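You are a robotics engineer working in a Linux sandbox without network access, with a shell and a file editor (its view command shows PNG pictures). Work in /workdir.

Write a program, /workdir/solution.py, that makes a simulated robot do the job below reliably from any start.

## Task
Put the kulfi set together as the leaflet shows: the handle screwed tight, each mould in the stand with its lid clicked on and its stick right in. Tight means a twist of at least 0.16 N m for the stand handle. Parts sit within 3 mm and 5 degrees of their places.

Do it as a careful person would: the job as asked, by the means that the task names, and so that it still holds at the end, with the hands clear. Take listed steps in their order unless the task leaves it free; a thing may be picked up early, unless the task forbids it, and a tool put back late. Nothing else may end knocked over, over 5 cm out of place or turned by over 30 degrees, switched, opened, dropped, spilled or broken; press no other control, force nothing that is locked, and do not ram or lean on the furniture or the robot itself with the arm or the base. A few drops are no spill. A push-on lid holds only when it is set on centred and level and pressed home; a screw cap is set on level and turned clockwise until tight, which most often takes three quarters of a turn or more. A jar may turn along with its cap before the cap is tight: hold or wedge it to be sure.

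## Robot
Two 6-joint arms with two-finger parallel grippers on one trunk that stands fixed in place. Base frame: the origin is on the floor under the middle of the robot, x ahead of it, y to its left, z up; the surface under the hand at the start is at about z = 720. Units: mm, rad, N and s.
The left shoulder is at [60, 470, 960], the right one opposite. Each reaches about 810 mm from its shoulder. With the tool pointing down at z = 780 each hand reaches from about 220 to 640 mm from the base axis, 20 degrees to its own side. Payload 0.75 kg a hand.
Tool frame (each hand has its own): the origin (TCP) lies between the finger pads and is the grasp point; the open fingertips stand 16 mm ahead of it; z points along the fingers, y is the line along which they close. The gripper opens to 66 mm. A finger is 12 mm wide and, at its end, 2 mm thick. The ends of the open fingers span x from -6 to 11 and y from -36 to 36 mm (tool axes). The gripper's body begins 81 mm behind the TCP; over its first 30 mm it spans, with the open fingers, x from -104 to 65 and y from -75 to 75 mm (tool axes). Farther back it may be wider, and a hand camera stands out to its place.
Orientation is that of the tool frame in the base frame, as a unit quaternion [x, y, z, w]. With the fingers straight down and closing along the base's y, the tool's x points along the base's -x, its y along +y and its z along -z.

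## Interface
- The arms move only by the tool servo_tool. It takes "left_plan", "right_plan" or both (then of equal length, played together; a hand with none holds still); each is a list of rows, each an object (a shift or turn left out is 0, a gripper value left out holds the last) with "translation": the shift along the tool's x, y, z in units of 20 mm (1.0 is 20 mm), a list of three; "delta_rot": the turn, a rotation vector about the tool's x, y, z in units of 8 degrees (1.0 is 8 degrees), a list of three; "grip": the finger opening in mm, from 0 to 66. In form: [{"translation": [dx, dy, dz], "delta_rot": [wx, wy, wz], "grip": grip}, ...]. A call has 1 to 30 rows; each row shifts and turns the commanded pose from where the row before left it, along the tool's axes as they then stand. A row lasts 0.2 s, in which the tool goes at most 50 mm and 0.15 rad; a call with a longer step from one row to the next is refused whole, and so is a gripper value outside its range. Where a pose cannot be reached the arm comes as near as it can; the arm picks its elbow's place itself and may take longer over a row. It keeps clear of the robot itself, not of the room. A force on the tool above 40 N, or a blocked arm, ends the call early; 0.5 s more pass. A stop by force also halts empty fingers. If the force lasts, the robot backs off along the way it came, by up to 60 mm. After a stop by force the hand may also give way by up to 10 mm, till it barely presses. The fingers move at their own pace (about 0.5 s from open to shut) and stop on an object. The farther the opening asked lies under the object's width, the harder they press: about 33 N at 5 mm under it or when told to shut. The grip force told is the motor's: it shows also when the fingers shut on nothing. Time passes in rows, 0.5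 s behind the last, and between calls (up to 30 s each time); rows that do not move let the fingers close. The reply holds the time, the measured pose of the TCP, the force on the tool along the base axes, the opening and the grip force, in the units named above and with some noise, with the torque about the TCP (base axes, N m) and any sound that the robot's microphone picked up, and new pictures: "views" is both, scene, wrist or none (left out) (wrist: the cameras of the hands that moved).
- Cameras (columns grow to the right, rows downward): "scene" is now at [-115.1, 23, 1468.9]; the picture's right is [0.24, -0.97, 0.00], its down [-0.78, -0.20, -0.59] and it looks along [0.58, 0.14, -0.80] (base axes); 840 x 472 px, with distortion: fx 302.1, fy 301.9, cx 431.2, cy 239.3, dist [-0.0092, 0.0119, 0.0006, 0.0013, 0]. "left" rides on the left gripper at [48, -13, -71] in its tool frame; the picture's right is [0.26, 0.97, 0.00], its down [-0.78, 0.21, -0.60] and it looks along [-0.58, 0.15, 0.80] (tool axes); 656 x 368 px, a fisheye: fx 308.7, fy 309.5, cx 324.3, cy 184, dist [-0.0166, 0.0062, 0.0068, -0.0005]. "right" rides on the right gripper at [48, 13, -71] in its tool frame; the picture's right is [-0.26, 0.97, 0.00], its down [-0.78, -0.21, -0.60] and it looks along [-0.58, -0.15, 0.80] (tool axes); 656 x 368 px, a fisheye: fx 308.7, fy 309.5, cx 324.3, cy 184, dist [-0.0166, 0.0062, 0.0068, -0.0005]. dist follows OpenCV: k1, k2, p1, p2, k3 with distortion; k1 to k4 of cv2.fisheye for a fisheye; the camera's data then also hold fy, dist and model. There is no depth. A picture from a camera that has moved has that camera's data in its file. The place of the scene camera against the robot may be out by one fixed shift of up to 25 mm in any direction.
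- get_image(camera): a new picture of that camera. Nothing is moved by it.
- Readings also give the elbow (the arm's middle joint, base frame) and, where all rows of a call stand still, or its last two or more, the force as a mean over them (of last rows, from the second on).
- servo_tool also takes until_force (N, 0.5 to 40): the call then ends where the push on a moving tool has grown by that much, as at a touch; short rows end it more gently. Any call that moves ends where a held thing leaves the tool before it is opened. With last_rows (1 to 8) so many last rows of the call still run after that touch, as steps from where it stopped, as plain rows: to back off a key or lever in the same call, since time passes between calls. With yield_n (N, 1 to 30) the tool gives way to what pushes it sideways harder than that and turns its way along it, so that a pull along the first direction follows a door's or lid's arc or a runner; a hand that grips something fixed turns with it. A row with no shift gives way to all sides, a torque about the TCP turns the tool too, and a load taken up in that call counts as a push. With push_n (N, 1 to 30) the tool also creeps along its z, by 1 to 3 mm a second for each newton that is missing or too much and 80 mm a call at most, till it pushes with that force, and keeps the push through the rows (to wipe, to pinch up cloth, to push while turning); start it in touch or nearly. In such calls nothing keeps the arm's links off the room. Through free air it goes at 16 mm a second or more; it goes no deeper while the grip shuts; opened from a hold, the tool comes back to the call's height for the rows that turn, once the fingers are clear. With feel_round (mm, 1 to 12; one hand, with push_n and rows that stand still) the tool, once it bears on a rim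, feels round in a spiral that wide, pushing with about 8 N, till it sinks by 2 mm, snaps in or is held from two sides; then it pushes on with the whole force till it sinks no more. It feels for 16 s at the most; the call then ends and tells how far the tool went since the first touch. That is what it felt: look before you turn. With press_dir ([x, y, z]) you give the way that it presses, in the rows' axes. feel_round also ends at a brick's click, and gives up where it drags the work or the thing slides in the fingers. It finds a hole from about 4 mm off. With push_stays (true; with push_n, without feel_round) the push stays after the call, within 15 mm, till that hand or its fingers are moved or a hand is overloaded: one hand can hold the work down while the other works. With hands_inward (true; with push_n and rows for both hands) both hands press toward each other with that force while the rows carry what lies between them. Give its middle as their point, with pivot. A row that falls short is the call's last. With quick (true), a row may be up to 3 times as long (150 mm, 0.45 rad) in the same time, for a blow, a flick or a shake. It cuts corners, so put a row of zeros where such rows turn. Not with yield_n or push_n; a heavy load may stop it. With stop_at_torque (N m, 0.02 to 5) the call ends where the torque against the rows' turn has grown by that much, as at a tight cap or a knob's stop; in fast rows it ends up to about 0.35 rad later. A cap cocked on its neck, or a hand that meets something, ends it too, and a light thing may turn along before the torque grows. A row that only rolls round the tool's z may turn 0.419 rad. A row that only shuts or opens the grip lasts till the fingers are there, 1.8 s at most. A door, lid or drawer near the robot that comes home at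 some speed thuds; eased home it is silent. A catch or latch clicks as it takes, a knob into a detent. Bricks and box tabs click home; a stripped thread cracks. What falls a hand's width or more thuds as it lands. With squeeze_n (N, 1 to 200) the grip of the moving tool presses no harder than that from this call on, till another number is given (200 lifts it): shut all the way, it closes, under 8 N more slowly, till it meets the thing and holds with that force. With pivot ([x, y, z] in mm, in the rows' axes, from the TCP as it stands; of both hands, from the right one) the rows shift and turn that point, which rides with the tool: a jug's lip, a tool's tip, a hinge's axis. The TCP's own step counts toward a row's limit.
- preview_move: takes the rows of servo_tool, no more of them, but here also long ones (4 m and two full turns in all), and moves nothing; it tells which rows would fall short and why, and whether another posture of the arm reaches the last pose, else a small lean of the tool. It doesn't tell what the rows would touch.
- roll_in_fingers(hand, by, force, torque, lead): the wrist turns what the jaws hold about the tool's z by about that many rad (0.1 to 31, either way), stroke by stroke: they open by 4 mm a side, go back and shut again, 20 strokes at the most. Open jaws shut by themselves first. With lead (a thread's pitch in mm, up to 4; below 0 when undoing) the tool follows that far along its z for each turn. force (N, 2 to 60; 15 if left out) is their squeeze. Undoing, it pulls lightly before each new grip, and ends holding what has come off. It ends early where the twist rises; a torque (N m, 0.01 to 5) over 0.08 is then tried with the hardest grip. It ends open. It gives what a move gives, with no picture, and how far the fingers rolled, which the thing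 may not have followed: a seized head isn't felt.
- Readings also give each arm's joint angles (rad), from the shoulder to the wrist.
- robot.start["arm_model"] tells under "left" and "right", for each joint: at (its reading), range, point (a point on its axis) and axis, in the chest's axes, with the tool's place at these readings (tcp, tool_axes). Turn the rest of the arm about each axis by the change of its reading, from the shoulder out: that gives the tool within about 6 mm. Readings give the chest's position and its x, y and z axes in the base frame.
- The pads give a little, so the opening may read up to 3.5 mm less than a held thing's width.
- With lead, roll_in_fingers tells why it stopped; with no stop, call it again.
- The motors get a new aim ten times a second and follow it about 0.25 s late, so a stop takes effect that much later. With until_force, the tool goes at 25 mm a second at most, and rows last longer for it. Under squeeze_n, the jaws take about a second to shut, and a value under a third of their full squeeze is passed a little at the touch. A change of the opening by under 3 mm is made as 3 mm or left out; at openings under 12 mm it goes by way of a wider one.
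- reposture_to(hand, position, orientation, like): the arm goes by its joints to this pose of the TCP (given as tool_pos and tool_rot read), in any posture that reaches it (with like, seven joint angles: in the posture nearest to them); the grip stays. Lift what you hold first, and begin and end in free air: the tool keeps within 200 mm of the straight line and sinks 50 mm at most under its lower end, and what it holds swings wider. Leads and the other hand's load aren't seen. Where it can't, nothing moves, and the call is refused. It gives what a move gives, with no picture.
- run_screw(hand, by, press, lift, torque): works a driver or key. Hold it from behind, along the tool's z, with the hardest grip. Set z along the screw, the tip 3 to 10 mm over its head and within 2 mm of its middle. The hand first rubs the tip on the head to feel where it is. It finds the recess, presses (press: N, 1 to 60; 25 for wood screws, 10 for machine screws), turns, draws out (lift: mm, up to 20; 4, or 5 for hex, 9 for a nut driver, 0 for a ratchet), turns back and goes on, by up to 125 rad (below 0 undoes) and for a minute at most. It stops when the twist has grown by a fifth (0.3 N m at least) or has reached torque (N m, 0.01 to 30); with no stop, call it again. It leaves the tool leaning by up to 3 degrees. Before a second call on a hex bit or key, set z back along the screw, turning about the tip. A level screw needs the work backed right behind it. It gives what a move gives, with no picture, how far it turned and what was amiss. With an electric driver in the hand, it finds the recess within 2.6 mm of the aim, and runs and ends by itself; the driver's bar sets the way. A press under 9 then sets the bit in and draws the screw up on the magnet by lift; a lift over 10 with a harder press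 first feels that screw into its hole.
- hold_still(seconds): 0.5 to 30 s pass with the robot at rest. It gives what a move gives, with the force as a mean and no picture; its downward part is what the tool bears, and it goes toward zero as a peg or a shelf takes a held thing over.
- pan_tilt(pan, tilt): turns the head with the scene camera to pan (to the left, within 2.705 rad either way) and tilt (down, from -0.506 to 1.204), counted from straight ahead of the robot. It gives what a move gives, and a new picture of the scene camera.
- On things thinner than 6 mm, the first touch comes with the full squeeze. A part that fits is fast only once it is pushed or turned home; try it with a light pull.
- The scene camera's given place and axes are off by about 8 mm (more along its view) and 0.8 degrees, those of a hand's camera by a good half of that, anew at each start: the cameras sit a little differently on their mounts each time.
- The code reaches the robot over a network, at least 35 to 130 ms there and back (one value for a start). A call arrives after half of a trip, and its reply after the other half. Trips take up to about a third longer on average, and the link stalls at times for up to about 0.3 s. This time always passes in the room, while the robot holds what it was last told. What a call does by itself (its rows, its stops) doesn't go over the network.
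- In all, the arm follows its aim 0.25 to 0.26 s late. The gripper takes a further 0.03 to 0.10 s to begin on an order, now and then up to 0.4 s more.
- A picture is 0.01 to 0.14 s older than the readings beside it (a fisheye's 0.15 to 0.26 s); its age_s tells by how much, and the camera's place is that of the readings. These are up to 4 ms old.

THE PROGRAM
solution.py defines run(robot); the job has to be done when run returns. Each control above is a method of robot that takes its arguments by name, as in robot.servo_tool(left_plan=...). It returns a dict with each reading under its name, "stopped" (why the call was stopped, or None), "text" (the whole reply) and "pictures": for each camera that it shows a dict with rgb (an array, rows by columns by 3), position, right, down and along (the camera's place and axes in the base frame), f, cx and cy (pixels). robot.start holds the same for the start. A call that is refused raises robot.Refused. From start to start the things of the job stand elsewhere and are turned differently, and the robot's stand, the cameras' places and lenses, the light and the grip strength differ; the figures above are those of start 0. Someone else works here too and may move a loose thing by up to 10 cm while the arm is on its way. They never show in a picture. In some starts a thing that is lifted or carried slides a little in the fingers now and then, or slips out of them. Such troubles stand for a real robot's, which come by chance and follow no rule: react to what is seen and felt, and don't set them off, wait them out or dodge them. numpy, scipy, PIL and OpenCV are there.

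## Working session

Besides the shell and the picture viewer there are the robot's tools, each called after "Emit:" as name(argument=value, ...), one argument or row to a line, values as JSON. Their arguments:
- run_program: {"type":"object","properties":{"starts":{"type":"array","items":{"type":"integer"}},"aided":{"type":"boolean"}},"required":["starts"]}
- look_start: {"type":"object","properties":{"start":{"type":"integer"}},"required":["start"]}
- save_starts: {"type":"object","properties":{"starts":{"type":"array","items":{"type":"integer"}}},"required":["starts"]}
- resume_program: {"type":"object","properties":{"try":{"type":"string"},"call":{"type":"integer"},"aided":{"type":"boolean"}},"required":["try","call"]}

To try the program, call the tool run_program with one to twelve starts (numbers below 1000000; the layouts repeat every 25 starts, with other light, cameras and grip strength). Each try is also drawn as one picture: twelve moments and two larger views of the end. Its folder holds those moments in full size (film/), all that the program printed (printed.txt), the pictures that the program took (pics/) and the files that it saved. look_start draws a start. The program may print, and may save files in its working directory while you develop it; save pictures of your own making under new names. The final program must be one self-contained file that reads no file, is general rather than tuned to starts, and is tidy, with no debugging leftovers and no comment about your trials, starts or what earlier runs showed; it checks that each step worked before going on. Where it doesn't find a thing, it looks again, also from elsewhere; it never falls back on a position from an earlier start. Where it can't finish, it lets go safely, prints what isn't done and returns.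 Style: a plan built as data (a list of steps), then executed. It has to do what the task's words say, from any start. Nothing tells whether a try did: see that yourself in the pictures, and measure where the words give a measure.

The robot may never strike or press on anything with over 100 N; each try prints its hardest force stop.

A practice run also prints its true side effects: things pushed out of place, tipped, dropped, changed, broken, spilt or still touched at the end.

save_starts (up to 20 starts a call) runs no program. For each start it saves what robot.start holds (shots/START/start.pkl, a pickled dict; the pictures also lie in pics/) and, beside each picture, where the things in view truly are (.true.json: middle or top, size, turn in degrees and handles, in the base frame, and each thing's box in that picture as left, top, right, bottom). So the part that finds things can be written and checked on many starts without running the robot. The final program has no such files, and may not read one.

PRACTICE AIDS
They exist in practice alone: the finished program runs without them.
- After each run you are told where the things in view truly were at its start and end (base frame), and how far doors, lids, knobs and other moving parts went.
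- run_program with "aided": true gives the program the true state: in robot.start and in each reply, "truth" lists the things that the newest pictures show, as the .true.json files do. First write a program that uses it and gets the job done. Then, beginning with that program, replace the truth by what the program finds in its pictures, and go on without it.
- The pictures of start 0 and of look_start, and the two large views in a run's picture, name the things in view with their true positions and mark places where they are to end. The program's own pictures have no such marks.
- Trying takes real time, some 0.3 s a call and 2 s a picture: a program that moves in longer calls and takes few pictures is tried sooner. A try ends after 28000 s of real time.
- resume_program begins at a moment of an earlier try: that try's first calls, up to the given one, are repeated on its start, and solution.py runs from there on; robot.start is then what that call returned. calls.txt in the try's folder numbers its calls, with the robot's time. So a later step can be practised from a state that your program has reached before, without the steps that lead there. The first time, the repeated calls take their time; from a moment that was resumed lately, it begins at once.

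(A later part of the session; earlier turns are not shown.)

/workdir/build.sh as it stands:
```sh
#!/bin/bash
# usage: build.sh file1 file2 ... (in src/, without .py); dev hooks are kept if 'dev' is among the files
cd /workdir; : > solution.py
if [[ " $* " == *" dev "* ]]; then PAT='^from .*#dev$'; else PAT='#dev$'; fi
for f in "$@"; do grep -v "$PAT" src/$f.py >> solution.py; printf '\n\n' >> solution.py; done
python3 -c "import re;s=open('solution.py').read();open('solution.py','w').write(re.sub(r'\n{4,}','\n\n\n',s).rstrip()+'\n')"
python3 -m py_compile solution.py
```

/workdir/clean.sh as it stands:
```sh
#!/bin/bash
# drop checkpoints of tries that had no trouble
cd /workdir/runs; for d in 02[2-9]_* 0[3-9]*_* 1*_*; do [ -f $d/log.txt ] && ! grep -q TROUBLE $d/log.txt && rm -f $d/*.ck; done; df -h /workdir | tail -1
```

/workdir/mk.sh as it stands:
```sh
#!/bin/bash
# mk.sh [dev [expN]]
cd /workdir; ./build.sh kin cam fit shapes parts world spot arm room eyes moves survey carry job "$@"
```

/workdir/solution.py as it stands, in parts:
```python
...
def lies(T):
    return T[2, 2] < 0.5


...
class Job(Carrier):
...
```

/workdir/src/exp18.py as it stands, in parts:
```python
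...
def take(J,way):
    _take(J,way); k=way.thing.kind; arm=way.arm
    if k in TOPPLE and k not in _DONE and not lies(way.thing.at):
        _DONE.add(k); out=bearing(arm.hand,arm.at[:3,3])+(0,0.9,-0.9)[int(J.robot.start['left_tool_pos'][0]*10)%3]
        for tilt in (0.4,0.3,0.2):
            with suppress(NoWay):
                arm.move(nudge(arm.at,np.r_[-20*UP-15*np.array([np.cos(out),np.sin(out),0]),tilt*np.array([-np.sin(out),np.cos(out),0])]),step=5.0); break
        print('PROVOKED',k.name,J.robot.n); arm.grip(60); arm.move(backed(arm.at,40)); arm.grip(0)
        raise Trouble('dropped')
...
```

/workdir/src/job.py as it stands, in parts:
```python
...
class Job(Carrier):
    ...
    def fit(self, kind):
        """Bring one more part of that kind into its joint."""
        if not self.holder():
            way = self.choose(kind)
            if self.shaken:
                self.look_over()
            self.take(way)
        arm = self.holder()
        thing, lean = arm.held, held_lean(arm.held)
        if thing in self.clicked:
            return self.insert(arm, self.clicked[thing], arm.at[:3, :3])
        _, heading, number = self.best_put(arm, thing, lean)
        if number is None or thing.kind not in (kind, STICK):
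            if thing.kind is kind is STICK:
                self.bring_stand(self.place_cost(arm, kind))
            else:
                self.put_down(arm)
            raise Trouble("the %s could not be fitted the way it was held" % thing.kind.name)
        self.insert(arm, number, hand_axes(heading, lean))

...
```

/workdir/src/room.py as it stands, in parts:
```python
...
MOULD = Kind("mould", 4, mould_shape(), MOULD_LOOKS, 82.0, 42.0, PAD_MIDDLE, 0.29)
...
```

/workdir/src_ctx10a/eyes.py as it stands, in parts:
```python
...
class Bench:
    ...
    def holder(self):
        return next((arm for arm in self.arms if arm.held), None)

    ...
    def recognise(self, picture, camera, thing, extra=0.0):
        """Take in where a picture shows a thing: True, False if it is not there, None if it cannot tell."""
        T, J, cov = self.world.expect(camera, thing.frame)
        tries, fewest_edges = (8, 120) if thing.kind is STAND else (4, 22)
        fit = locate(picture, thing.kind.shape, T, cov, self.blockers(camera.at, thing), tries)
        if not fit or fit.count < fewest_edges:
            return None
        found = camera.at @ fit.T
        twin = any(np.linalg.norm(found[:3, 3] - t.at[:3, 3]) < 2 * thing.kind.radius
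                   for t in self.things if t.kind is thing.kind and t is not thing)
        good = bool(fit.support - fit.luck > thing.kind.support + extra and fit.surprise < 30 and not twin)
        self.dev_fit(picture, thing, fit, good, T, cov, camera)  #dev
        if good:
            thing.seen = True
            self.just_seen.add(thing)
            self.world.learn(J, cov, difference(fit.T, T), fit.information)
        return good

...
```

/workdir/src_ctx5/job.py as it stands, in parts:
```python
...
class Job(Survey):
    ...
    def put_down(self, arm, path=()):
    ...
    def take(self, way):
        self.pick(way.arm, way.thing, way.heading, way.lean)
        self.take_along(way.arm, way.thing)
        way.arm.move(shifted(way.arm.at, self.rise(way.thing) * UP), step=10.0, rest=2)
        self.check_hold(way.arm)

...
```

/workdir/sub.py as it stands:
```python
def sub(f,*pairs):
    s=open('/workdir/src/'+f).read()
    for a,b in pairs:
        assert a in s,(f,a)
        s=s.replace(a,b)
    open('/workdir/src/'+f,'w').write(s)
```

```bash
cd /workdir && ./clean.sh >/dev/null; sed -e 's/^TOPPLE=.*/TOPPLE=(MOULD,STICK)/' -e 's/^def make_plan.*/def make_plan(job): return [_plan(job)[i] for i in (0,3,7,11)]/' -e 's/-20\*UP-15\*/(10 if k is STICK else -20)*UP-(70 if k is STICK else 15)*/' src/exp18.py > src/exp19.py && cat >> src/exp19.py <<'E'
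_get_at=Job.get_at
Job.get_at=lambda J,things:_get_at(J,[t for t in things if lies(t.at)] or things)
E
./mk.sh dev exp19 && python3 -c "import solution" && tail -18 solution.py | cut -c1-150
```

```text
_take=Carrier.take; _DONE=set()
def take(J,way):
    _take(J,way); k=way.thing.kind; arm=way.arm
    if k in TOPPLE and k not in _DONE and not lies(way.thing.at):
        _DONE.add(k); out=bearing(arm.hand,arm.at[:3,3])+(0,0.9,-0.9)[int(J.robot.start['left_tool_pos'][0]*10)%3]
        for tilt in (0.4,0.3,0.2):
            with suppress(NoWay):
                arm.move(nudge(arm.at,np.r_[(10 if k is STICK else -20)*UP-(70 if k is STICK else 15)*np.array([np.cos(out),np.sin(out),0]),tilt*np.ar
        print('PROVOKED',k.name,J.robot.n); arm.grip(60); arm.move(backed(arm.at,40)); arm.grip(0)
        raise Trouble('dropped')
Carrier.take=take
_plan=make_plan
TOPPLE=(MOULD,STICK)
def make_plan(job): return [_plan(job)[i] for i in (0,3,7,11)]
_get_at=Job.get_at
Job.get_at=lambda J,things:_get_at(J,[t for t in things if lies(t.at)] or things)
```

Emit:
run_program(
  starts=[26,31,36,58],
  aided=true,
)

```text
start 26: the program ran to its end; ended at 673 s after 334 calls; force stops 0; side effects: none; picture: runs/043_start26/film.png
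truly, at the start (base frame, mm): kulfi stand middle [402.0, 41.0, 754.0], turned -175.0 degrees; kulfi mould middle [354.0, 186.0, 765.0], turned 106.0 degrees; kulfi stick middle [561.0, -151.0, 785.0], turned -111.0 degrees; kulfi mould middle [314.0, 305.0, 765.0], turned -104.0 degrees; kulfi stick middle [543.0, -197.0, 785.0], turned -111.0 degrees; kulfi mould middle [431.0, 241.0, 765.0], turned 71.0 degrees; kulfi stick middle [525.0, -244.0, 785.0], turned -111.0 degrees; kulfi mould middle [376.0, 416.0, 765.0], turned 6.0 degrees; kulfi stick middle [506.0, -289.0, 785.0], turned -111.0 degrees; mould lid middle [256.0, -12.0, 731.0], turned -103.0 degrees; mould lid middle [279.0, -214.0, 731.0], turned -114.0 degrees; mould lid middle [313.0, -126.0, 731.0], turned -82.0 degrees; mould lid middle [401.0, -116.0, 731.0], turned -101.0 degrees; stand handle middle [503.0, 202.0, 785.0], turned -110.0 degrees; stick block middle [535.0, -219.0, 740.0], turned -111.0 degrees
truly, at the end (base frame, mm): kulfi stand middle [364.0, 79.0, 754.0], turned -175.0 degrees; kulfi mould middle [354.0, 186.0, 765.0], turned 106.0 degrees; kulfi stick middle [561.0, -151.0, 785.0], turned -111.0 degrees; kulfi mould middle [314.0, 305.0, 765.0], turned -104.0 degrees; kulfi stick middle [543.0, -197.0, 785.0], turned -111.0 degrees; kulfi mould middle [497.0, 328.0, 737.0], turned 117.0 degrees; kulfi stick middle [525.0, -244.0, 785.0], turned -111.0 degrees; kulfi mould middle [376.0, 416.0, 765.0], turned 6.0 degrees; kulfi stick middle [506.0, -289.0, 785.0], turned -111.0 degrees; mould lid middle [256.0, -12.0, 731.0], turned -103.0 degrees; mould lid middle [279.0, -214.0, 731.0], turned -114.0 degrees; mould lid middle [313.0, -126.0, 731.0], turned -82.0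 degrees; mould lid middle [401.0, -116.0, 731.0], turned -101.0 degrees; stand handle middle [503.0, 202.0, 785.0], turned -110.0 degrees
TROUBLE 42 t 88.0 put mould 1 in the stand: dropped
TROUBLE 100 t 181.8 put mould 1 in the stand: no hand could get at a mould
TROUBLE 124 t 223.7 put mould 1 in the stand: the mould is not where it was
TROUBLE 150 t 279.5 put mould 1 in the stand: the mould is not where it was
TROUBLE 178 t 337.2 put mould 1 in the stand: the mould is not where it was
TROUBLE 206 t 394.9 put mould 1 in the stand: the mould is not where it was
TROUBLE 229 t 445.9 put mould 1 in the stand: the mould is not where it was

start 31: the program ran to its end; ended at 575 s after 338 calls; force stops 0; side effects: none; picture: runs/043_start31/film.png
truly, at the start (base frame, mm): kulfi stand middle [509.0, 46.0, 754.0], turned 3.0 degrees; kulfi mould middle [371.0, 112.0, 765.0], turned 13.0 degrees; kulfi stick middle [490.0, -128.0, 785.0], turned -73.0 degrees; kulfi mould middle [392.0, 383.0, 765.0], turned -168.0 degrees; kulfi stick middle [505.0, -176.0, 785.0], turned -73.0 degrees; kulfi mould middle [447.0, 263.0, 765.0], turned -162.0 degrees; kulfi stick middle [519.0, -224.0, 785.0], turned -73.0 degrees; kulfi mould middle [500.0, 369.0, 765.0], turned 129.0 degrees; kulfi stick middle [531.0, -271.0, 785.0], turned -73.0 degrees; mould lid middle [312.0, 28.0, 731.0], turned -94.0 degrees; mould lid middle [244.0, -125.0, 731.0], turned -123.0 degrees; mould lid middle [365.0, -72.0, 731.0], turned -100.0 degrees; mould lid middle [368.0, -154.0, 731.0], turned -81.0 degrees; stand handle middle [522.0, 286.0, 785.0], turned -128.0 degrees; stick block middle [511.0, -199.0, 740.0], turned -73.0 degrees
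truly, at the end (base frame, mm): kulfi stand middle [486.0, -7.0, 754.0], turned 5.0 degrees; kulfi mould middle [371.0, 112.0, 765.0], turned 13.0 degrees; kulfi stick middle [448.0, -53.0, 811.0], turned -179.0 degrees; kulfi mould middle [392.0, 383.0, 765.0], turned -168.0 degrees; kulfi stick middle [505.0, -176.0, 785.0], turned -73.0 degrees; kulfi mould middle [448.0, -52.0, 773.0], turned 111.0 degrees; kulfi stick middle [519.0, -224.0, 785.0], turned -73.0 degrees; kulfi mould middle [500.0, 369.0, 765.0], turned 129.0 degrees; kulfi stick middle [531.0, -272.0, 785.0], turned -73.0 degrees; mould lid middle [448.0, -52.0, 818.0], turned -88.0 degrees; mould lid middle [244.0, -125.0, 731.0], turned -123.0 degrees; mould lid middle [365.0, -72.0, 731.0], turned -100.0 degrees; mould lid middle [367.0, -154.0, 731.0], turned -81.0 degrees; stand handle middle [522.0, 286.0, 785.0], turned -128.0 degrees; stick block middle [511.0, -199.0, 740.0], turned -73.0 degrees; leaflet middle [743.0, 126.0, 853.0], turned -104.0 degrees
TROUBLE 37 t 78.4 put mould 1 in the stand: dropped
TROUBLE 115 t 210.0 put mould 1 in the stand: no hand could get at a mould
TROUBLE 155 t 269.1 put mould 1 in the stand: the mould has swung in the fingers
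TROUBLE 256 t 430.7 put stick 1 in: dropped
TROUBLE 302 t 516.6 put stick 1 in: no hand could get at a stick
The kulfi set is put together.

start 36: the program ran to its end; ended at 458 s after 292 calls; force stops 0; side effects: none; picture: runs/043_start36/film.png
truly, at the start (base frame, mm): kulfi stand middle [427.0, 50.0, 754.0], turned -16.0 degrees; kulfi mould middle [297.0, 171.0, 765.0], turned -174.0 degrees; kulfi stick middle [690.0, -51.0, 785.0], turned -93.0 degrees; kulfi mould middle [409.0, 226.0, 765.0], turned -62.0 degrees; kulfi stick middle [687.0, -101.0, 785.0], turned -93.0 degrees; kulfi mould middle [593.0, 119.0, 765.0], turned 179.0 degrees; kulfi stick middle [684.0, -151.0, 785.0], turned -93.0 degrees; kulfi mould middle [496.0, 313.0, 765.0], turned -121.0 degrees; kulfi stick middle [679.0, -200.0, 785.0], turned -93.0 degrees; mould lid middle [356.0, -162.0, 731.0], turned -83.0 degrees; mould lid middle [417.0, -255.0, 731.0], turned -81.0 degrees; mould lid middle [427.0, -121.0, 731.0], turned -103.0 degrees; mould lid middle [511.0, -250.0, 731.0], turned -115.0 degrees; stand handle middle [551.0, 196.0, 785.0], turned -117.0 degrees; stick block middle [685.0, -125.0, 740.0], turned -93.0 degrees
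truly, at the end (base frame, mm): kulfi stand middle [334.0, 49.0, 754.0], turned -11.0 degrees; kulfi mould middle [297.0, 171.0, 765.0], turned -174.0 degrees; kulfi stick middle [690.0, -51.0, 785.0], turned -93.0 degrees; kulfi mould middle [375.0, 289.0, 765.0], turned 145.0 degrees; kulfi stick middle [687.0, -101.0, 785.0], turned -93.0 degrees; kulfi mould middle [594.0, 120.0, 765.0], turned 179.0 degrees; kulfi stick middle [684.0, -151.0, 785.0], turned -93.0 degrees; kulfi mould middle [496.0, 313.0, 765.0], turned -121.0 degrees; kulfi stick middle [679.0, -200.0, 785.0], turned -93.0 degrees; mould lid middle [356.0, -162.0, 731.0], turned -83.0 degrees; mould lid middle [417.0, -255.0, 731.0], turned -81.0 degrees; mould lid middle [427.0, -121.0, 731.0], turned -103.0 degrees; mould lid middle [511.0, -250.0, 731.0], turned -115.0 degrees; stand handle middle [551.0, 196.0, 785.0], turned -117.0 degrees
TROUBLE 39 t 79.1 put mould 1 in the stand: dropped
TROUBLE 95 t 211.4 put mould 1 in the stand: the stand is not where it was
TROUBLE 153 t 313.2 put mould 1 in the stand: the mould has swung in the fingers
TROUBLE 173 t 330.0 put mould 1 in the stand: the mould has swung in the fingers
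TROUBLE 188 t 340.5 put mould 1 in the stand: the mould has swung in the fingers
TROUBLE 203 t 350.5 put mould 1 in the stand: the mould has swung in the fingers
TROUBLE 218 t 360.6 put mould 1 in the stand: the mould has swung in the fingers

start 58: the program ran to its end; ended at 476 s after 185 calls; force stops 0; side effects: none; picture: runs/043_start58/film.png
truly, at the start (base frame, mm): kulfi stand middle [451.0, 64.0, 754.0], turned -119.0 degrees; kulfi mould middle [391.0, 223.0, 765.0], turned -103.0 degrees; kulfi stick middle [589.0, -80.0, 785.0], turned -95.0 degrees; kulfi mould middle [385.0, 317.0, 765.0], turned -26.0 degrees; kulfi stick middle [585.0, -130.0, 785.0], turned -95.0 degrees; kulfi mould middle [559.0, 193.0, 765.0], turned -130.0 degrees; kulfi stick middle [580.0, -180.0, 785.0], turned -95.0 degrees; kulfi mould middle [460.0, 215.0, 765.0], turned 98.0 degrees; kulfi stick middle [574.0, -228.0, 785.0], turned -95.0 degrees; mould lid middle [313.0, -77.0, 731.0], turned -137.0 degrees; mould lid middle [289.0, -191.0, 731.0], turned -100.0 degrees; mould lid middle [433.0, -82.0, 731.0], turned -137.0 degrees; mould lid middle [389.0, -223.0, 731.0], turned -117.0 degrees; stand handle middle [630.0, 215.0, 785.0], turned -137.0 degrees; stick block middle [582.0, -153.0, 740.0], turned -95.0 degrees
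truly, at the end (base frame, mm): kulfi stand middle [344.0, 37.0, 754.0], turned -89.0 degrees; kulfi mould middle [391.0, 223.0, 765.0], turned -103.0 degrees; kulfi stick middle [589.0, -80.0, 785.0], turned -95.0 degrees; kulfi mould middle [385.0, 317.0, 765.0], turned -26.0 degrees; kulfi stick middle [585.0, -130.0, 785.0], turned -95.0 degrees; kulfi mould middle [559.0, 193.0, 765.0], turned -130.0 degrees; kulfi stick middle [580.0, -180.0, 785.0], turned -95.0 degrees; kulfi mould middle [465.0, 209.0, 737.0], turned 61.0 degrees; kulfi stick middle [574.0, -228.0, 785.0], turned -95.0 degrees; mould lid middle [313.0, -77.0, 731.0], turned -137.0 degrees; mould lid middle [289.0, -191.0, 731.0], turned -100.0 degrees; mould lid middle [433.0, -82.0, 731.0], turned -137.0 degrees; mould lid middle [389.0, -223.0, 731.0], turned -117.0 degrees; stand handle middle [630.0, 215.0, 785.0], turned -137.0 degrees
TROUBLE 41 t 83.3 put mould 1 in the stand: dropped
TROUBLE 123 t 318.8 find all the parts: a mould cannot be found
TROUBLE 182 t 459.5 put mould 1 in the stand: no hand could get at a mould
TROUBLE 182 t 459.5 put mould 1 in the stand: no hand could get at a mould
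TROUBLE 182 t 459.5 put mould 1 in the stand: no hand could get at a mould
TROUBLE 182 t 459.5 put mould 1 in the stand: no hand could get at a mould
TROUBLE 182 t 459.5 put mould 1 in the stand: no hand could get at a mould
```

```bash
cd /workdir; grep -B5 "TROUBLE.*not where" runs/043_start26/log.txt | cut -c1-200 | head -21; echo; sed -n '/TROUBLE 95/,/TROUBLE 173/p' runs/043_start36/log.txt | grep -v "miss\|hanging\|level" | tail -38 | cut -c1-200; tail -3 runs/043_start36/log.txt | cut -c1-150
```

```text
   ('TRUE', [364.0, 79.0, 754.0], -175.0, 0, [720.0, 788.0], 'est', [359.1, 73.5, 754.1], 0.0)
    released [ 0.22 -0.03  0.05]
CHOOSE mould left lean 53 pick 0.2 all 2.3
  look 122 left mould n115 s0.38-0.08 x4 | 
  look 124 left mould!! n113 s0.35-0.07 x1; mould!! n113 s0.35-0.12 x1; mould!! n113 s0.24-0.13 x1 | 
TROUBLE 124 t 223.7 put mould 1 in the stand: the mould is not where it was
--
  look 147 left stand n183 s0.73-0.05 x3; mould n52 s0.79-0.17 x4 | 
  CHECKPOINT s01 call 147 t 272.4
CHOOSE mould left lean 53 pick 0.1 all 3.9
CHOOSE mould left lean 53 pick 0.1 all 3.9
  look 150 left mould!! n115 s0.33-0.07 x4; mould!! n115 s0.32-0.12 x0; mould!! n115 s0.33-0.13 x1 | 
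TROUBLE 150 t 279.5 put mould 1 in the stand: the mould is not where it was
--
  CHECKPOINT s01 call 173 t 327.7
CHOOSE mould left lean 53 pick 0.1 all 5.4
CHOOSE mould left lean 53 pick 0.1 all 5.4
  look 176 left mould n113 s0.36-0.07 x2 | 
  look 178 left mould!! n113 s0.34-0.07 x3; mould!! n113 s0.34-0.12 x1; mould!! n113 s0.22-0.13 x0 | 
TROUBLE 178 t 337.2 put mould 1 in the stand: the mould is not where it was
--

down t 269.1 tcp [327.75  45.75 791.17] F [ -7.  -14.    3.3] M [0.12 0.   0.02] w 7.0 lag [ -2.  17. -15.  -4.  -2.  -0.]
  look 125 right stand n484 s0.69-0.06 x1 | 
   ('TRUE', [334.0, 49.0, 754.0], -11.0, 0, [720.0, 788.0], 'est', [331.4, 48.2, 752.6], 0.0)
    released [ 0.08 -0.21 -0.39]
CHOOSE mould left lean 66 pick 2.8 all 7.8
  look 128 left mould n109 s0.42-0.07 x6 | 
  look 130 left mould n36 s0.66-0.12 x1 | 
  look 132 left mould n35 s0.59-0.13 x2 | 
  look 138 left mould n31 s0.61-0.20 x3 | 
  look 141 left mould n32 s0.63-0.14 x5 | 
  look 144 right stand n690 s0.63-0.03 x6; mould n52 s0.53-0.09 x9 | 
  look 147 left mould!! n31 s0.38-0.15 x15; mould!! n31 s0.39-0.23 x1; mould!! n34 s0.25-0.23 x2 | 
  look 148 left mould!! n31 s0.26-0.18 x5; mould!! n31 s0.27-0.23 x2; mould!! n29 s0.25-0.24 x6 | 
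  look 149 left mould!! n103 s0.16-0.10 x3; mould!! n100 s0.28-0.13 x11; mould!! n105 s0.23-0.13 x1 | 
  look 150 left mould!! n32 s0.24-0.20 x2; mould!! n32 s0.29-0.23 x2; mould!! n30 s0.28-0.24 x8 | 
  look 151 left stand!! n186 s0.42-0.03 x19; mould!! n111 s0.11-0.10 x1; mould!! n113 s0.14-0.13 x6; mould!! n95 s0.11-0.13 x5 | 
  look 152 left mould!! n23 s0.28-0.27 x12; mould!! n25 s0.28-0.26 x21 | 
  look 153 left stand!! n187 s0.44-0.03 x20; mould!! n85 s0.12-0.12 x2; mould!! n88 s0.14-0.15 x8; mould!! n85 s0.13-0.15 x4 | 
TROUBLE 153 t 313.2 put mould 1 in the stand: the mould has swung in the fingers
  CHECKPOINT s00 call 153 t 313.2
  look 154 left mould!! n31 s0.36-0.17 x9; mould!! n31 s0.36-0.24 x1; mould!! n31 s0.27-0.24 x3 | 
  look 155 left mould!! n31 s0.21-0.19 x4; mould!! n31 s0.22-0.24 x3; mould!! n26 s0.26-0.26 x15 | 
  look 156 left mould!! n104 s0.19-0.11 x6; mould!! n105 s0.29-0.13 x5; mould!! n106 s0.16-0.13 x2 | 
  look 157 left mould!! n31 s0.24-0.22 x1; mould!! n32 s0.28-0.23 x10 | 
  look 158 left stand!! n185 s0.42-0.03 x24; mould!! n109 s0.12-0.11 x4; mould!! n113 s0.14-0.13 x5; mould!! n104 s0.12-0.12 x8 | 
  look 159 left  | 
  look 160 left stand!! n186 s0.43-0.03 x24; mould!! n86 s0.10-0.13 x1; mould!! n87 s0.14-0.15 x8; mould!! n91 s0.11-0.14 x1 | 
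  CHECKPOINT s01 call 160 t 313.2
  look 162 left mould n32 s0.57-0.18 x2 | 
  look 164 right stand n706 s0.66-0.03 x18; mould n54 s0.47-0.08 x8 | 
  look 167 left mould!! n31 s0.38-0.15 x1; mould!! n30 s0.33-0.25 x12; mould!! n36 s0.29-0.22 x2 | 
  look 168 left mould!! n30 s0.35-0.18 x9; mould!! n32 s0.30-0.23 x2; mould!! n31 s0.30-0.23 x1 | 
  look 169 left mould!! n99 s0.14-0.10 x5; mould!! n105 s0.17-0.13 x4; mould!! n33 s0.22-0.24 x9 | lid!!,n26,s0.05-0.00,x0
  look 170 left mould!! n31 s0.33-0.20 x5; mould!! n31 s0.38-0.24 x3; mould!! n31 s0.34-0.23 x0 | 
  look 171 left mould!! n110 s0.11-0.10 x2; mould!! n112 s0.15-0.12 x8; mould!! n123 s0.15-0.11 x5 | lid!!,n114,s0.06-0.00,x4
  look 172 left mould!! n23 s0.34-0.26 x9; mould!! n33 s0.26-0.23 x7; mould!! n30 s0.29-0.24 x3 | lid!!,n101,s0.09-0.00,x1
  look 173 left mould!! n85 s0.13-0.12 x1; mould!! n85 s0.14-0.15 x3; mould!! n113 s0.13-0.13 x3 | lid!!,n114,s0.09-0.00,x2
TROUBLE 173 t 330.0 put mould 1 in the stand: the mould has swung in the fingers
  look 289 left mould n109 s0.60-0.10 x2 | 
   ('TRUE', [375.0, 289.0, 765.0], 145.0, 0, [720.0, 810.0], 'est', [372.4, 289.6, 763.4], 0.1)
Not done: put mould 1 in the stand; click lid 1 on; put stick 1 in
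```

```bash
cd /workdir && cat > e14.py <<'E'
from sub import sub
sub('eyes.py',
("""        good = bool(fit.support - fit.luck > thing.kind.support + extra and fit.surprise < 30 and not twin)
""","""        needed = thing.kind.support + extra - 0.08 * (thing.seen and lies(thing.at))
        good = bool(fit.support - fit.luck > needed and fit.surprise < 30 and not twin)
"""))
sub('job.py',
('''        """Bring one more part of that kind into its joint."""''','''        """Bring one more part of that kind into its joint; a mould that has fallen over is only stood up."""'''),
("""            self.take(way)
        arm = self.holder()""","""            fallen = lies(way.thing.at)
            self.take(way)
            if fallen and kind is MOULD:
                return self.put_down(way.arm)
        arm = self.holder()"""))
E
python3 e14.py; ./clean.sh >/dev/null; ./mk.sh dev exp19 && python3 -c "import solution"
```

```text
(no output)
```

Emit:
run_program(
  starts=[26,36],
  aided=true,
)

```text
start 26: the program ran to its end; ended at 531 s after 385 calls; force stops 0; side effects: none; picture: runs/044_start26/film.png
truly, at the start (base frame, mm): kulfi stand middle [402.0, 41.0, 754.0], turned -175.0 degrees; kulfi mould middle [354.0, 186.0, 765.0], turned 106.0 degrees; kulfi stick middle [561.0, -151.0, 785.0], turned -111.0 degrees; kulfi mould middle [314.0, 305.0, 765.0], turned -104.0 degrees; kulfi stick middle [543.0, -197.0, 785.0], turned -111.0 degrees; kulfi mould middle [431.0, 241.0, 765.0], turned 71.0 degrees; kulfi stick middle [525.0, -244.0, 785.0], turned -111.0 degrees; kulfi mould middle [376.0, 416.0, 765.0], turned 6.0 degrees; kulfi stick middle [506.0, -289.0, 785.0], turned -111.0 degrees; mould lid middle [256.0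, -12.0, 731.0], turned -103.0 degrees; mould lid middle [279.0, -214.0, 731.0], turned -114.0 degrees; mould lid middle [313.0, -126.0, 731.0], turned -82.0 degrees; mould lid middle [401.0, -116.0, 731.0], turned -101.0 degrees; stand handle middle [503.0, 202.0, 785.0], turned -110.0 degrees; stick block middle [535.0, -219.0, 740.0], turned -111.0 degrees
truly, at the end (base frame, mm): kulfi stand middle [364.0, 8.0, 754.0], turned -176.0 degrees; kulfi mould middle [339.0, 200.0, 765.0], turned 118.0 degrees; kulfi stick middle [561.0, -151.0, 785.0], turned -111.0 degrees; kulfi mould middle [314.0, 305.0, 765.0], turned -104.0 degrees; kulfi stick middle [543.0, -197.0, 785.0], turned -111.0 degrees; kulfi mould middle [326.0, -37.0, 773.0], turned 18.0 degrees; kulfi stick middle [525.0, -244.0, 785.0], turned -111.0 degrees; kulfi mould middle [376.0, 416.0, 765.0], turned 6.0 degrees; kulfi stick middle [391.0, -184.0, 777.0], turned -138.0 degrees; mould lid middle [256.0, -12.0, 731.0], turned -103.0 degrees; mould lid middle [279.0, -214.0, 731.0], turned -114.0 degrees; mould lid middle [313.0, -126.0, 731.0], turned -82.0 degrees; mould lid middle [326.0, -37.0, 818.0], turned -86.0 degrees; stand handle middle [503.0, 202.0, 785.0], turned -110.0 degrees
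TROUBLE 41 t 90.2 put mould 1 in the stand: dropped
TROUBLE 171 t 306.3 put stick 1 in: dropped
TROUBLE 234 t 409.5 put stick 1 in: the stick has swung in the fingers
TROUBLE 249 t 416.1 put stick 1 in: the stick has swung in the fingers
TROUBLE 264 t 422.8 put stick 1 in: the stick has swung in the fingers
TROUBLE 279 t 431.5 put stick 1 in: the stick has swung in the fingers
TROUBLE 294 t 440.2 put stick 1 in: the stick has swung in the fingers

start 36: the program ran to its end; ended at 620 s after 322 calls; force stops 0; side effects: none; picture: runs/044_start36/film.png
truly, at the start (base frame, mm): kulfi stand middle [427.0, 50.0, 754.0], turned -16.0 degrees; kulfi mould middle [297.0, 171.0, 765.0], turned -174.0 degrees; kulfi stick middle [690.0, -51.0, 785.0], turned -93.0 degrees; kulfi mould middle [409.0, 226.0, 765.0], turned -62.0 degrees; kulfi stick middle [687.0, -101.0, 785.0], turned -93.0 degrees; kulfi mould middle [593.0, 119.0, 765.0], turned 179.0 degrees; kulfi stick middle [684.0, -151.0, 785.0], turned -93.0 degrees; kulfi mould middle [496.0, 313.0, 765.0], turned -121.0 degrees; kulfi stick middle [679.0, -200.0, 785.0], turned -93.0 degrees; mould lid middle [356.0, -162.0, 731.0], turned -83.0 degrees; mould lid middle [417.0, -255.0, 731.0], turned -81.0 degrees; mould lid middle [427.0, -121.0, 731.0], turned -103.0 degrees; mould lid middle [511.0, -250.0, 731.0], turned -115.0 degrees; stand handle middle [551.0, 196.0, 785.0], turned -117.0 degrees; stick block middle [685.0, -125.0, 740.0], turned -93.0 degrees
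truly, at the end (base frame, mm): kulfi stand middle [343.0, 10.0, 754.0], turned 0.0 degrees; kulfi mould middle [297.0, 171.0, 765.0], turned -174.0 degrees; kulfi stick middle [690.0, -51.0, 785.0], turned -93.0 degrees; kulfi mould middle [373.0, 289.0, 765.0], turned 136.0 degrees; kulfi stick middle [687.0, -101.0, 785.0], turned -93.0 degrees; kulfi mould middle [593.0, 119.0, 765.0], turned 179.0 degrees; kulfi stick middle [684.0, -151.0, 785.0], turned -93.0 degrees; kulfi mould middle [301.0, -32.0, 773.0], turned -178.0 degrees; kulfi stick middle [848.0, -311.0, 726.0], turned 142.0 degrees; mould lid middle [356.0, -162.0, 731.0], turned -83.0 degrees; mould lid middle [417.0, -255.0, 731.0], turned -81.0 degrees; mould lid middle [427.0, -121.0, 731.0], turned -103.0 degrees; mould lid middle [301.0, -32.0, 818.0], turned -71.0 degrees; stand handle middle [551.0, 196.0, 785.0], turned -117.0 degrees
TROUBLE 39 t 83.0 put mould 1 in the stand: dropped
TROUBLE 115 t 241.2 put mould 1 in the stand: the mould is not where it was
TROUBLE 289 t 552.6 put stick 1 in: dropped
TROUBLE 319 t 606.5 put stick 1 in: no hand could get at a stick
TROUBLE 319 t 606.5 put stick 1 in: no hand could get at a stick
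TROUBLE 319 t 606.5 put stick 1 in: no hand could get at a stick
TROUBLE 319 t 606.5 put stick 1 in: no hand could get at a stick
```

```bash
cd /workdir; sed -n '/TROUBLE 171/,/TROUBLE 249/p' runs/044_start26/log.txt | grep -v "miss\|hanging\|level" | tail -42 | cut -c1-170
```

```text
  look 191 left stand n518 s0.67-0.03 x4 | 
  look 193 left stand n483 s0.67-0.03 x4 | 
  look 195 left stand n441 s0.68-0.03 x2 | 
  look 202 left stand n409 s0.67-0.06 x0 | 
  look 204 left stand n413 s0.66-0.06 x0 | 
  look 206 left stand n408 s0.67-0.06 x0 | 
down t 365.8 tcp [361.31   3.91 795.54] F [-10.8  17.9   8.1] M [ 0.01 -0.15  0.14] w 7.0 lag [ -1.  17. -15.  -3.  -9.  -1.]
  look 209 left stand n502 s0.68-0.06 x3 | 
   ('TRUE', [364.0, 8.0, 754.0], -176.0, 0, [720.0, 788.0], 'est', [361.2, 3.5, 754.6], 0.0)
    released [ 0.11 -0.39 -0.46]
CHOOSE stick right lean 81 pick 2.8 all 7.4
  look 211 right stand n550 s0.62-0.02 x9; lid n137 s0.80-0.06 x1 | 
FITTED lid 2 [ 0.16  0.31 -0.24] [-0. -0.] t 374.9
  look 214 right stick n61 s0.90-0.09 x2 | 
  look 216 right stick n57 s0.92-0.09 x0 | 
  look 218 right stick n56 s0.88-0.10 x1 | 
  look 224 right stick n41 s0.93-0.15 x1 | 
  look 228 right stick!! n41 s0.45-0.12 x4; stick!! n42 s0.44-0.20 x1; stick!! n43 s0.43-0.20 x0 | 
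  look 229 right stick!! n43 s0.13-0.14 x3; stick!! n41 s0.42-0.20 x12; stick!! n45 s0.41-0.19 x1 | 
  look 230 right stick!! n50 s0.28-0.13 x23; stick!! n49 s0.29-0.19 x17; stick!! n49 s0.33-0.20 x6 | 
  look 231 right stick!! n62 s0.05-0.14 x7; stick!! n56 s0.23-0.17 x17; stick!! n47 s0.36-0.20 x7 | 
  look 232 right stick!! n72 s0.11-0.12 x2; stick!! n60 s0.25-0.16 x9; stick!! n50 s0.30-0.18 x22 | 
  look 233 right stick!! n54 s0.02-0.16 x3; stick!! n55 s0.02-0.18 x3; stick!! n59 s0.29-0.16 x17 | 
  look 234 right stick!! n72 s0.19-0.13 x7; stick!! n73 s0.22-0.16 x4; stick!! n51 s0.27-0.19 x4 | 
TROUBLE 234 t 409.5 put stick 1 in: the stick has swung in the fingers
  CHECKPOINT s00 call 234 t 409.5
  look 235 right stick!! n41 s0.45-0.13 x4; stick!! n41 s0.45-0.20 x1; stick!! n41 s0.45-0.20 x0 | 
  look 236 right stick!! n41 s0.24-0.16 x27; stick!! n44 s0.42-0.20 x11; stick!! n43 s0.41-0.20 x2 | 
  look 237 right stick!! n50 s0.29-0.14 x17; stick!! n48 s0.30-0.19 x15; stick!! n42 s0.37-0.21 x4 | 
  look 238 right stick!! n62 s0.05-0.16 x4; stick!! n50 s0.27-0.18 x25; stick!! n46 s0.39-0.19 x10 | 
  look 239 right stick!! n72 s0.10-0.13 x3; stick!! n63 s0.25-0.16 x6; stick!! n50 s0.24-0.18 x16 | 
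  look 240 right stick!! n54 s0.02-0.17 x4; stick!! n39 s0.04-0.21 x6; stick!! n60 s0.33-0.16 x16 | 
  look 241 right stick!! n72 s0.20-0.13 x8; stick!! n73 s0.23-0.16 x4; stick!! n94 s0.21-0.14 x4 | 
  CHECKPOINT s03 call 241 t 409.5
  look 243 right stick!! n41 s0.43-0.13 x4; stick!! n43 s0.43-0.20 x1; stick!! n43 s0.44-0.20 x0 | 
  look 244 right stick!! n43 s0.34-0.16 x39; stick!! n42 s0.41-0.20 x14; stick!! n40 s0.38-0.21 x2 | 
  look 245 right stick!! n50 s0.28-0.15 x10; stick!! n48 s0.31-0.19 x17; stick!! n47 s0.34-0.20 x5 | 
  look 246 right stick!! n64 s0.16-0.16 x23; stick!! n63 s0.25-0.16 x20; stick!! n48 s0.43-0.19 x10 | 
  look 247 right stick!! n82 s0.19-0.13 x22; stick!! n68 s0.24-0.16 x6; stick!! n50 s0.29-0.18 x21 | 
  look 248 right stick!! n53 s0.02-0.17 x3; stick!! n56 s0.02-0.17 x5; stick!! n60 s0.32-0.16 x16 | 
  look 249 right stick!! n72 s0.20-0.14 x3; stick!! n73 s0.19-0.16 x1; stick!! n53 s0.23-0.18 x3 | 
TROUBLE 249 t 416.1 put stick 1 in: the stick has swung in the fingers
```

```bash
cd /workdir && ls && wc -l src/*.py && cat mk.sh
```

```text
__pycache__
build.sh
cal0.pkl
ck.py
clean.sh
crop.py
dry.py
dry2.py
dry3.py
dv.py
e1.py
e10.py
e11.py
e12.py
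e13.py
e14.py
e2.py
e3.py
e4.py
e5.py
e6.py
e7.py
e8.py
e9.py
fd.py
fits.pkl
geo.py
log.txt
ly.py
mk.sh
mont.py
parts_param.py
pics
runs
shots
solution.py
solution_032.py
solution_037.py
solution_041.py
src
src_ctx10a
src_ctx3
src_ctx5
src_ctx7
src_ctx8a
src_ctx8b
src_ctx9a
src_ctx9b
start0
sub.py
t10.py
t11.py
t12.py
t13.py
t14.py
t15.py
t16.py
t17.py
t18.py
t19.py
t2.py
t20.py
t21.py
t22.py
t23.py
t24.py
t25.py
t26.py
t27.py
t28.py
t29.py
t3.py
t30.py
t31.py
t32.py
t33.py
t34.py
t35.py
t36.py
t37.py
t38.py
t39.py
t4.py
t40.py
t41.py
t42.py
t43.py
t44.py
t45.py
t46.py
t47.py
t48.py
t49.py
t5.py
t50.py
t51.py
t52.py
t53.py
t54.py
t55.py
t56.py
t6.py
t7.py
t8.py
t9.py
t_cal.py
t_fing.py
t_stand.py
unused.py
v
views6.pkl
   192 src/arm.py
   130 src/arm_old.py
    54 src/cam.py
   242 src/carry.py
    64 src/dev.py
    38 src/exp0.py
    29 src/exp1.py
    12 src/exp10.py
    19 src/exp11.py
     9 src/exp12.py
    16 src/exp13.py
    10 src/exp14.py
     8 src/exp15.py
     7 src/exp16.py
     7 src/exp17.py
    14 src/exp18.py
    16 src/exp19.py
    48 src/exp2.py
    96 src/exp3.py
    43 src/exp4.py
    32 src/exp5.py
    22 src/exp6.py
    25 src/exp7.py
    14 src/exp8.py
    13 src/exp9.py
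   116 src/eyes.py
   234 src/fit.py
   400 src/job.py
   421 src/job_old.py
   156 src/kin.py
   231 src/moves.py
    60 src/parts.py
   177 src/room.py
    78 src/shapes.py
   137 src/spot.py
   104 src/survey.py
   142 src/world.py
  3416 total
#!/bin/bash
# mk.sh [dev [expN]]
cd /workdir; ./build.sh kin cam fit shapes parts world spot arm room eyes moves survey carry job "$@"
```

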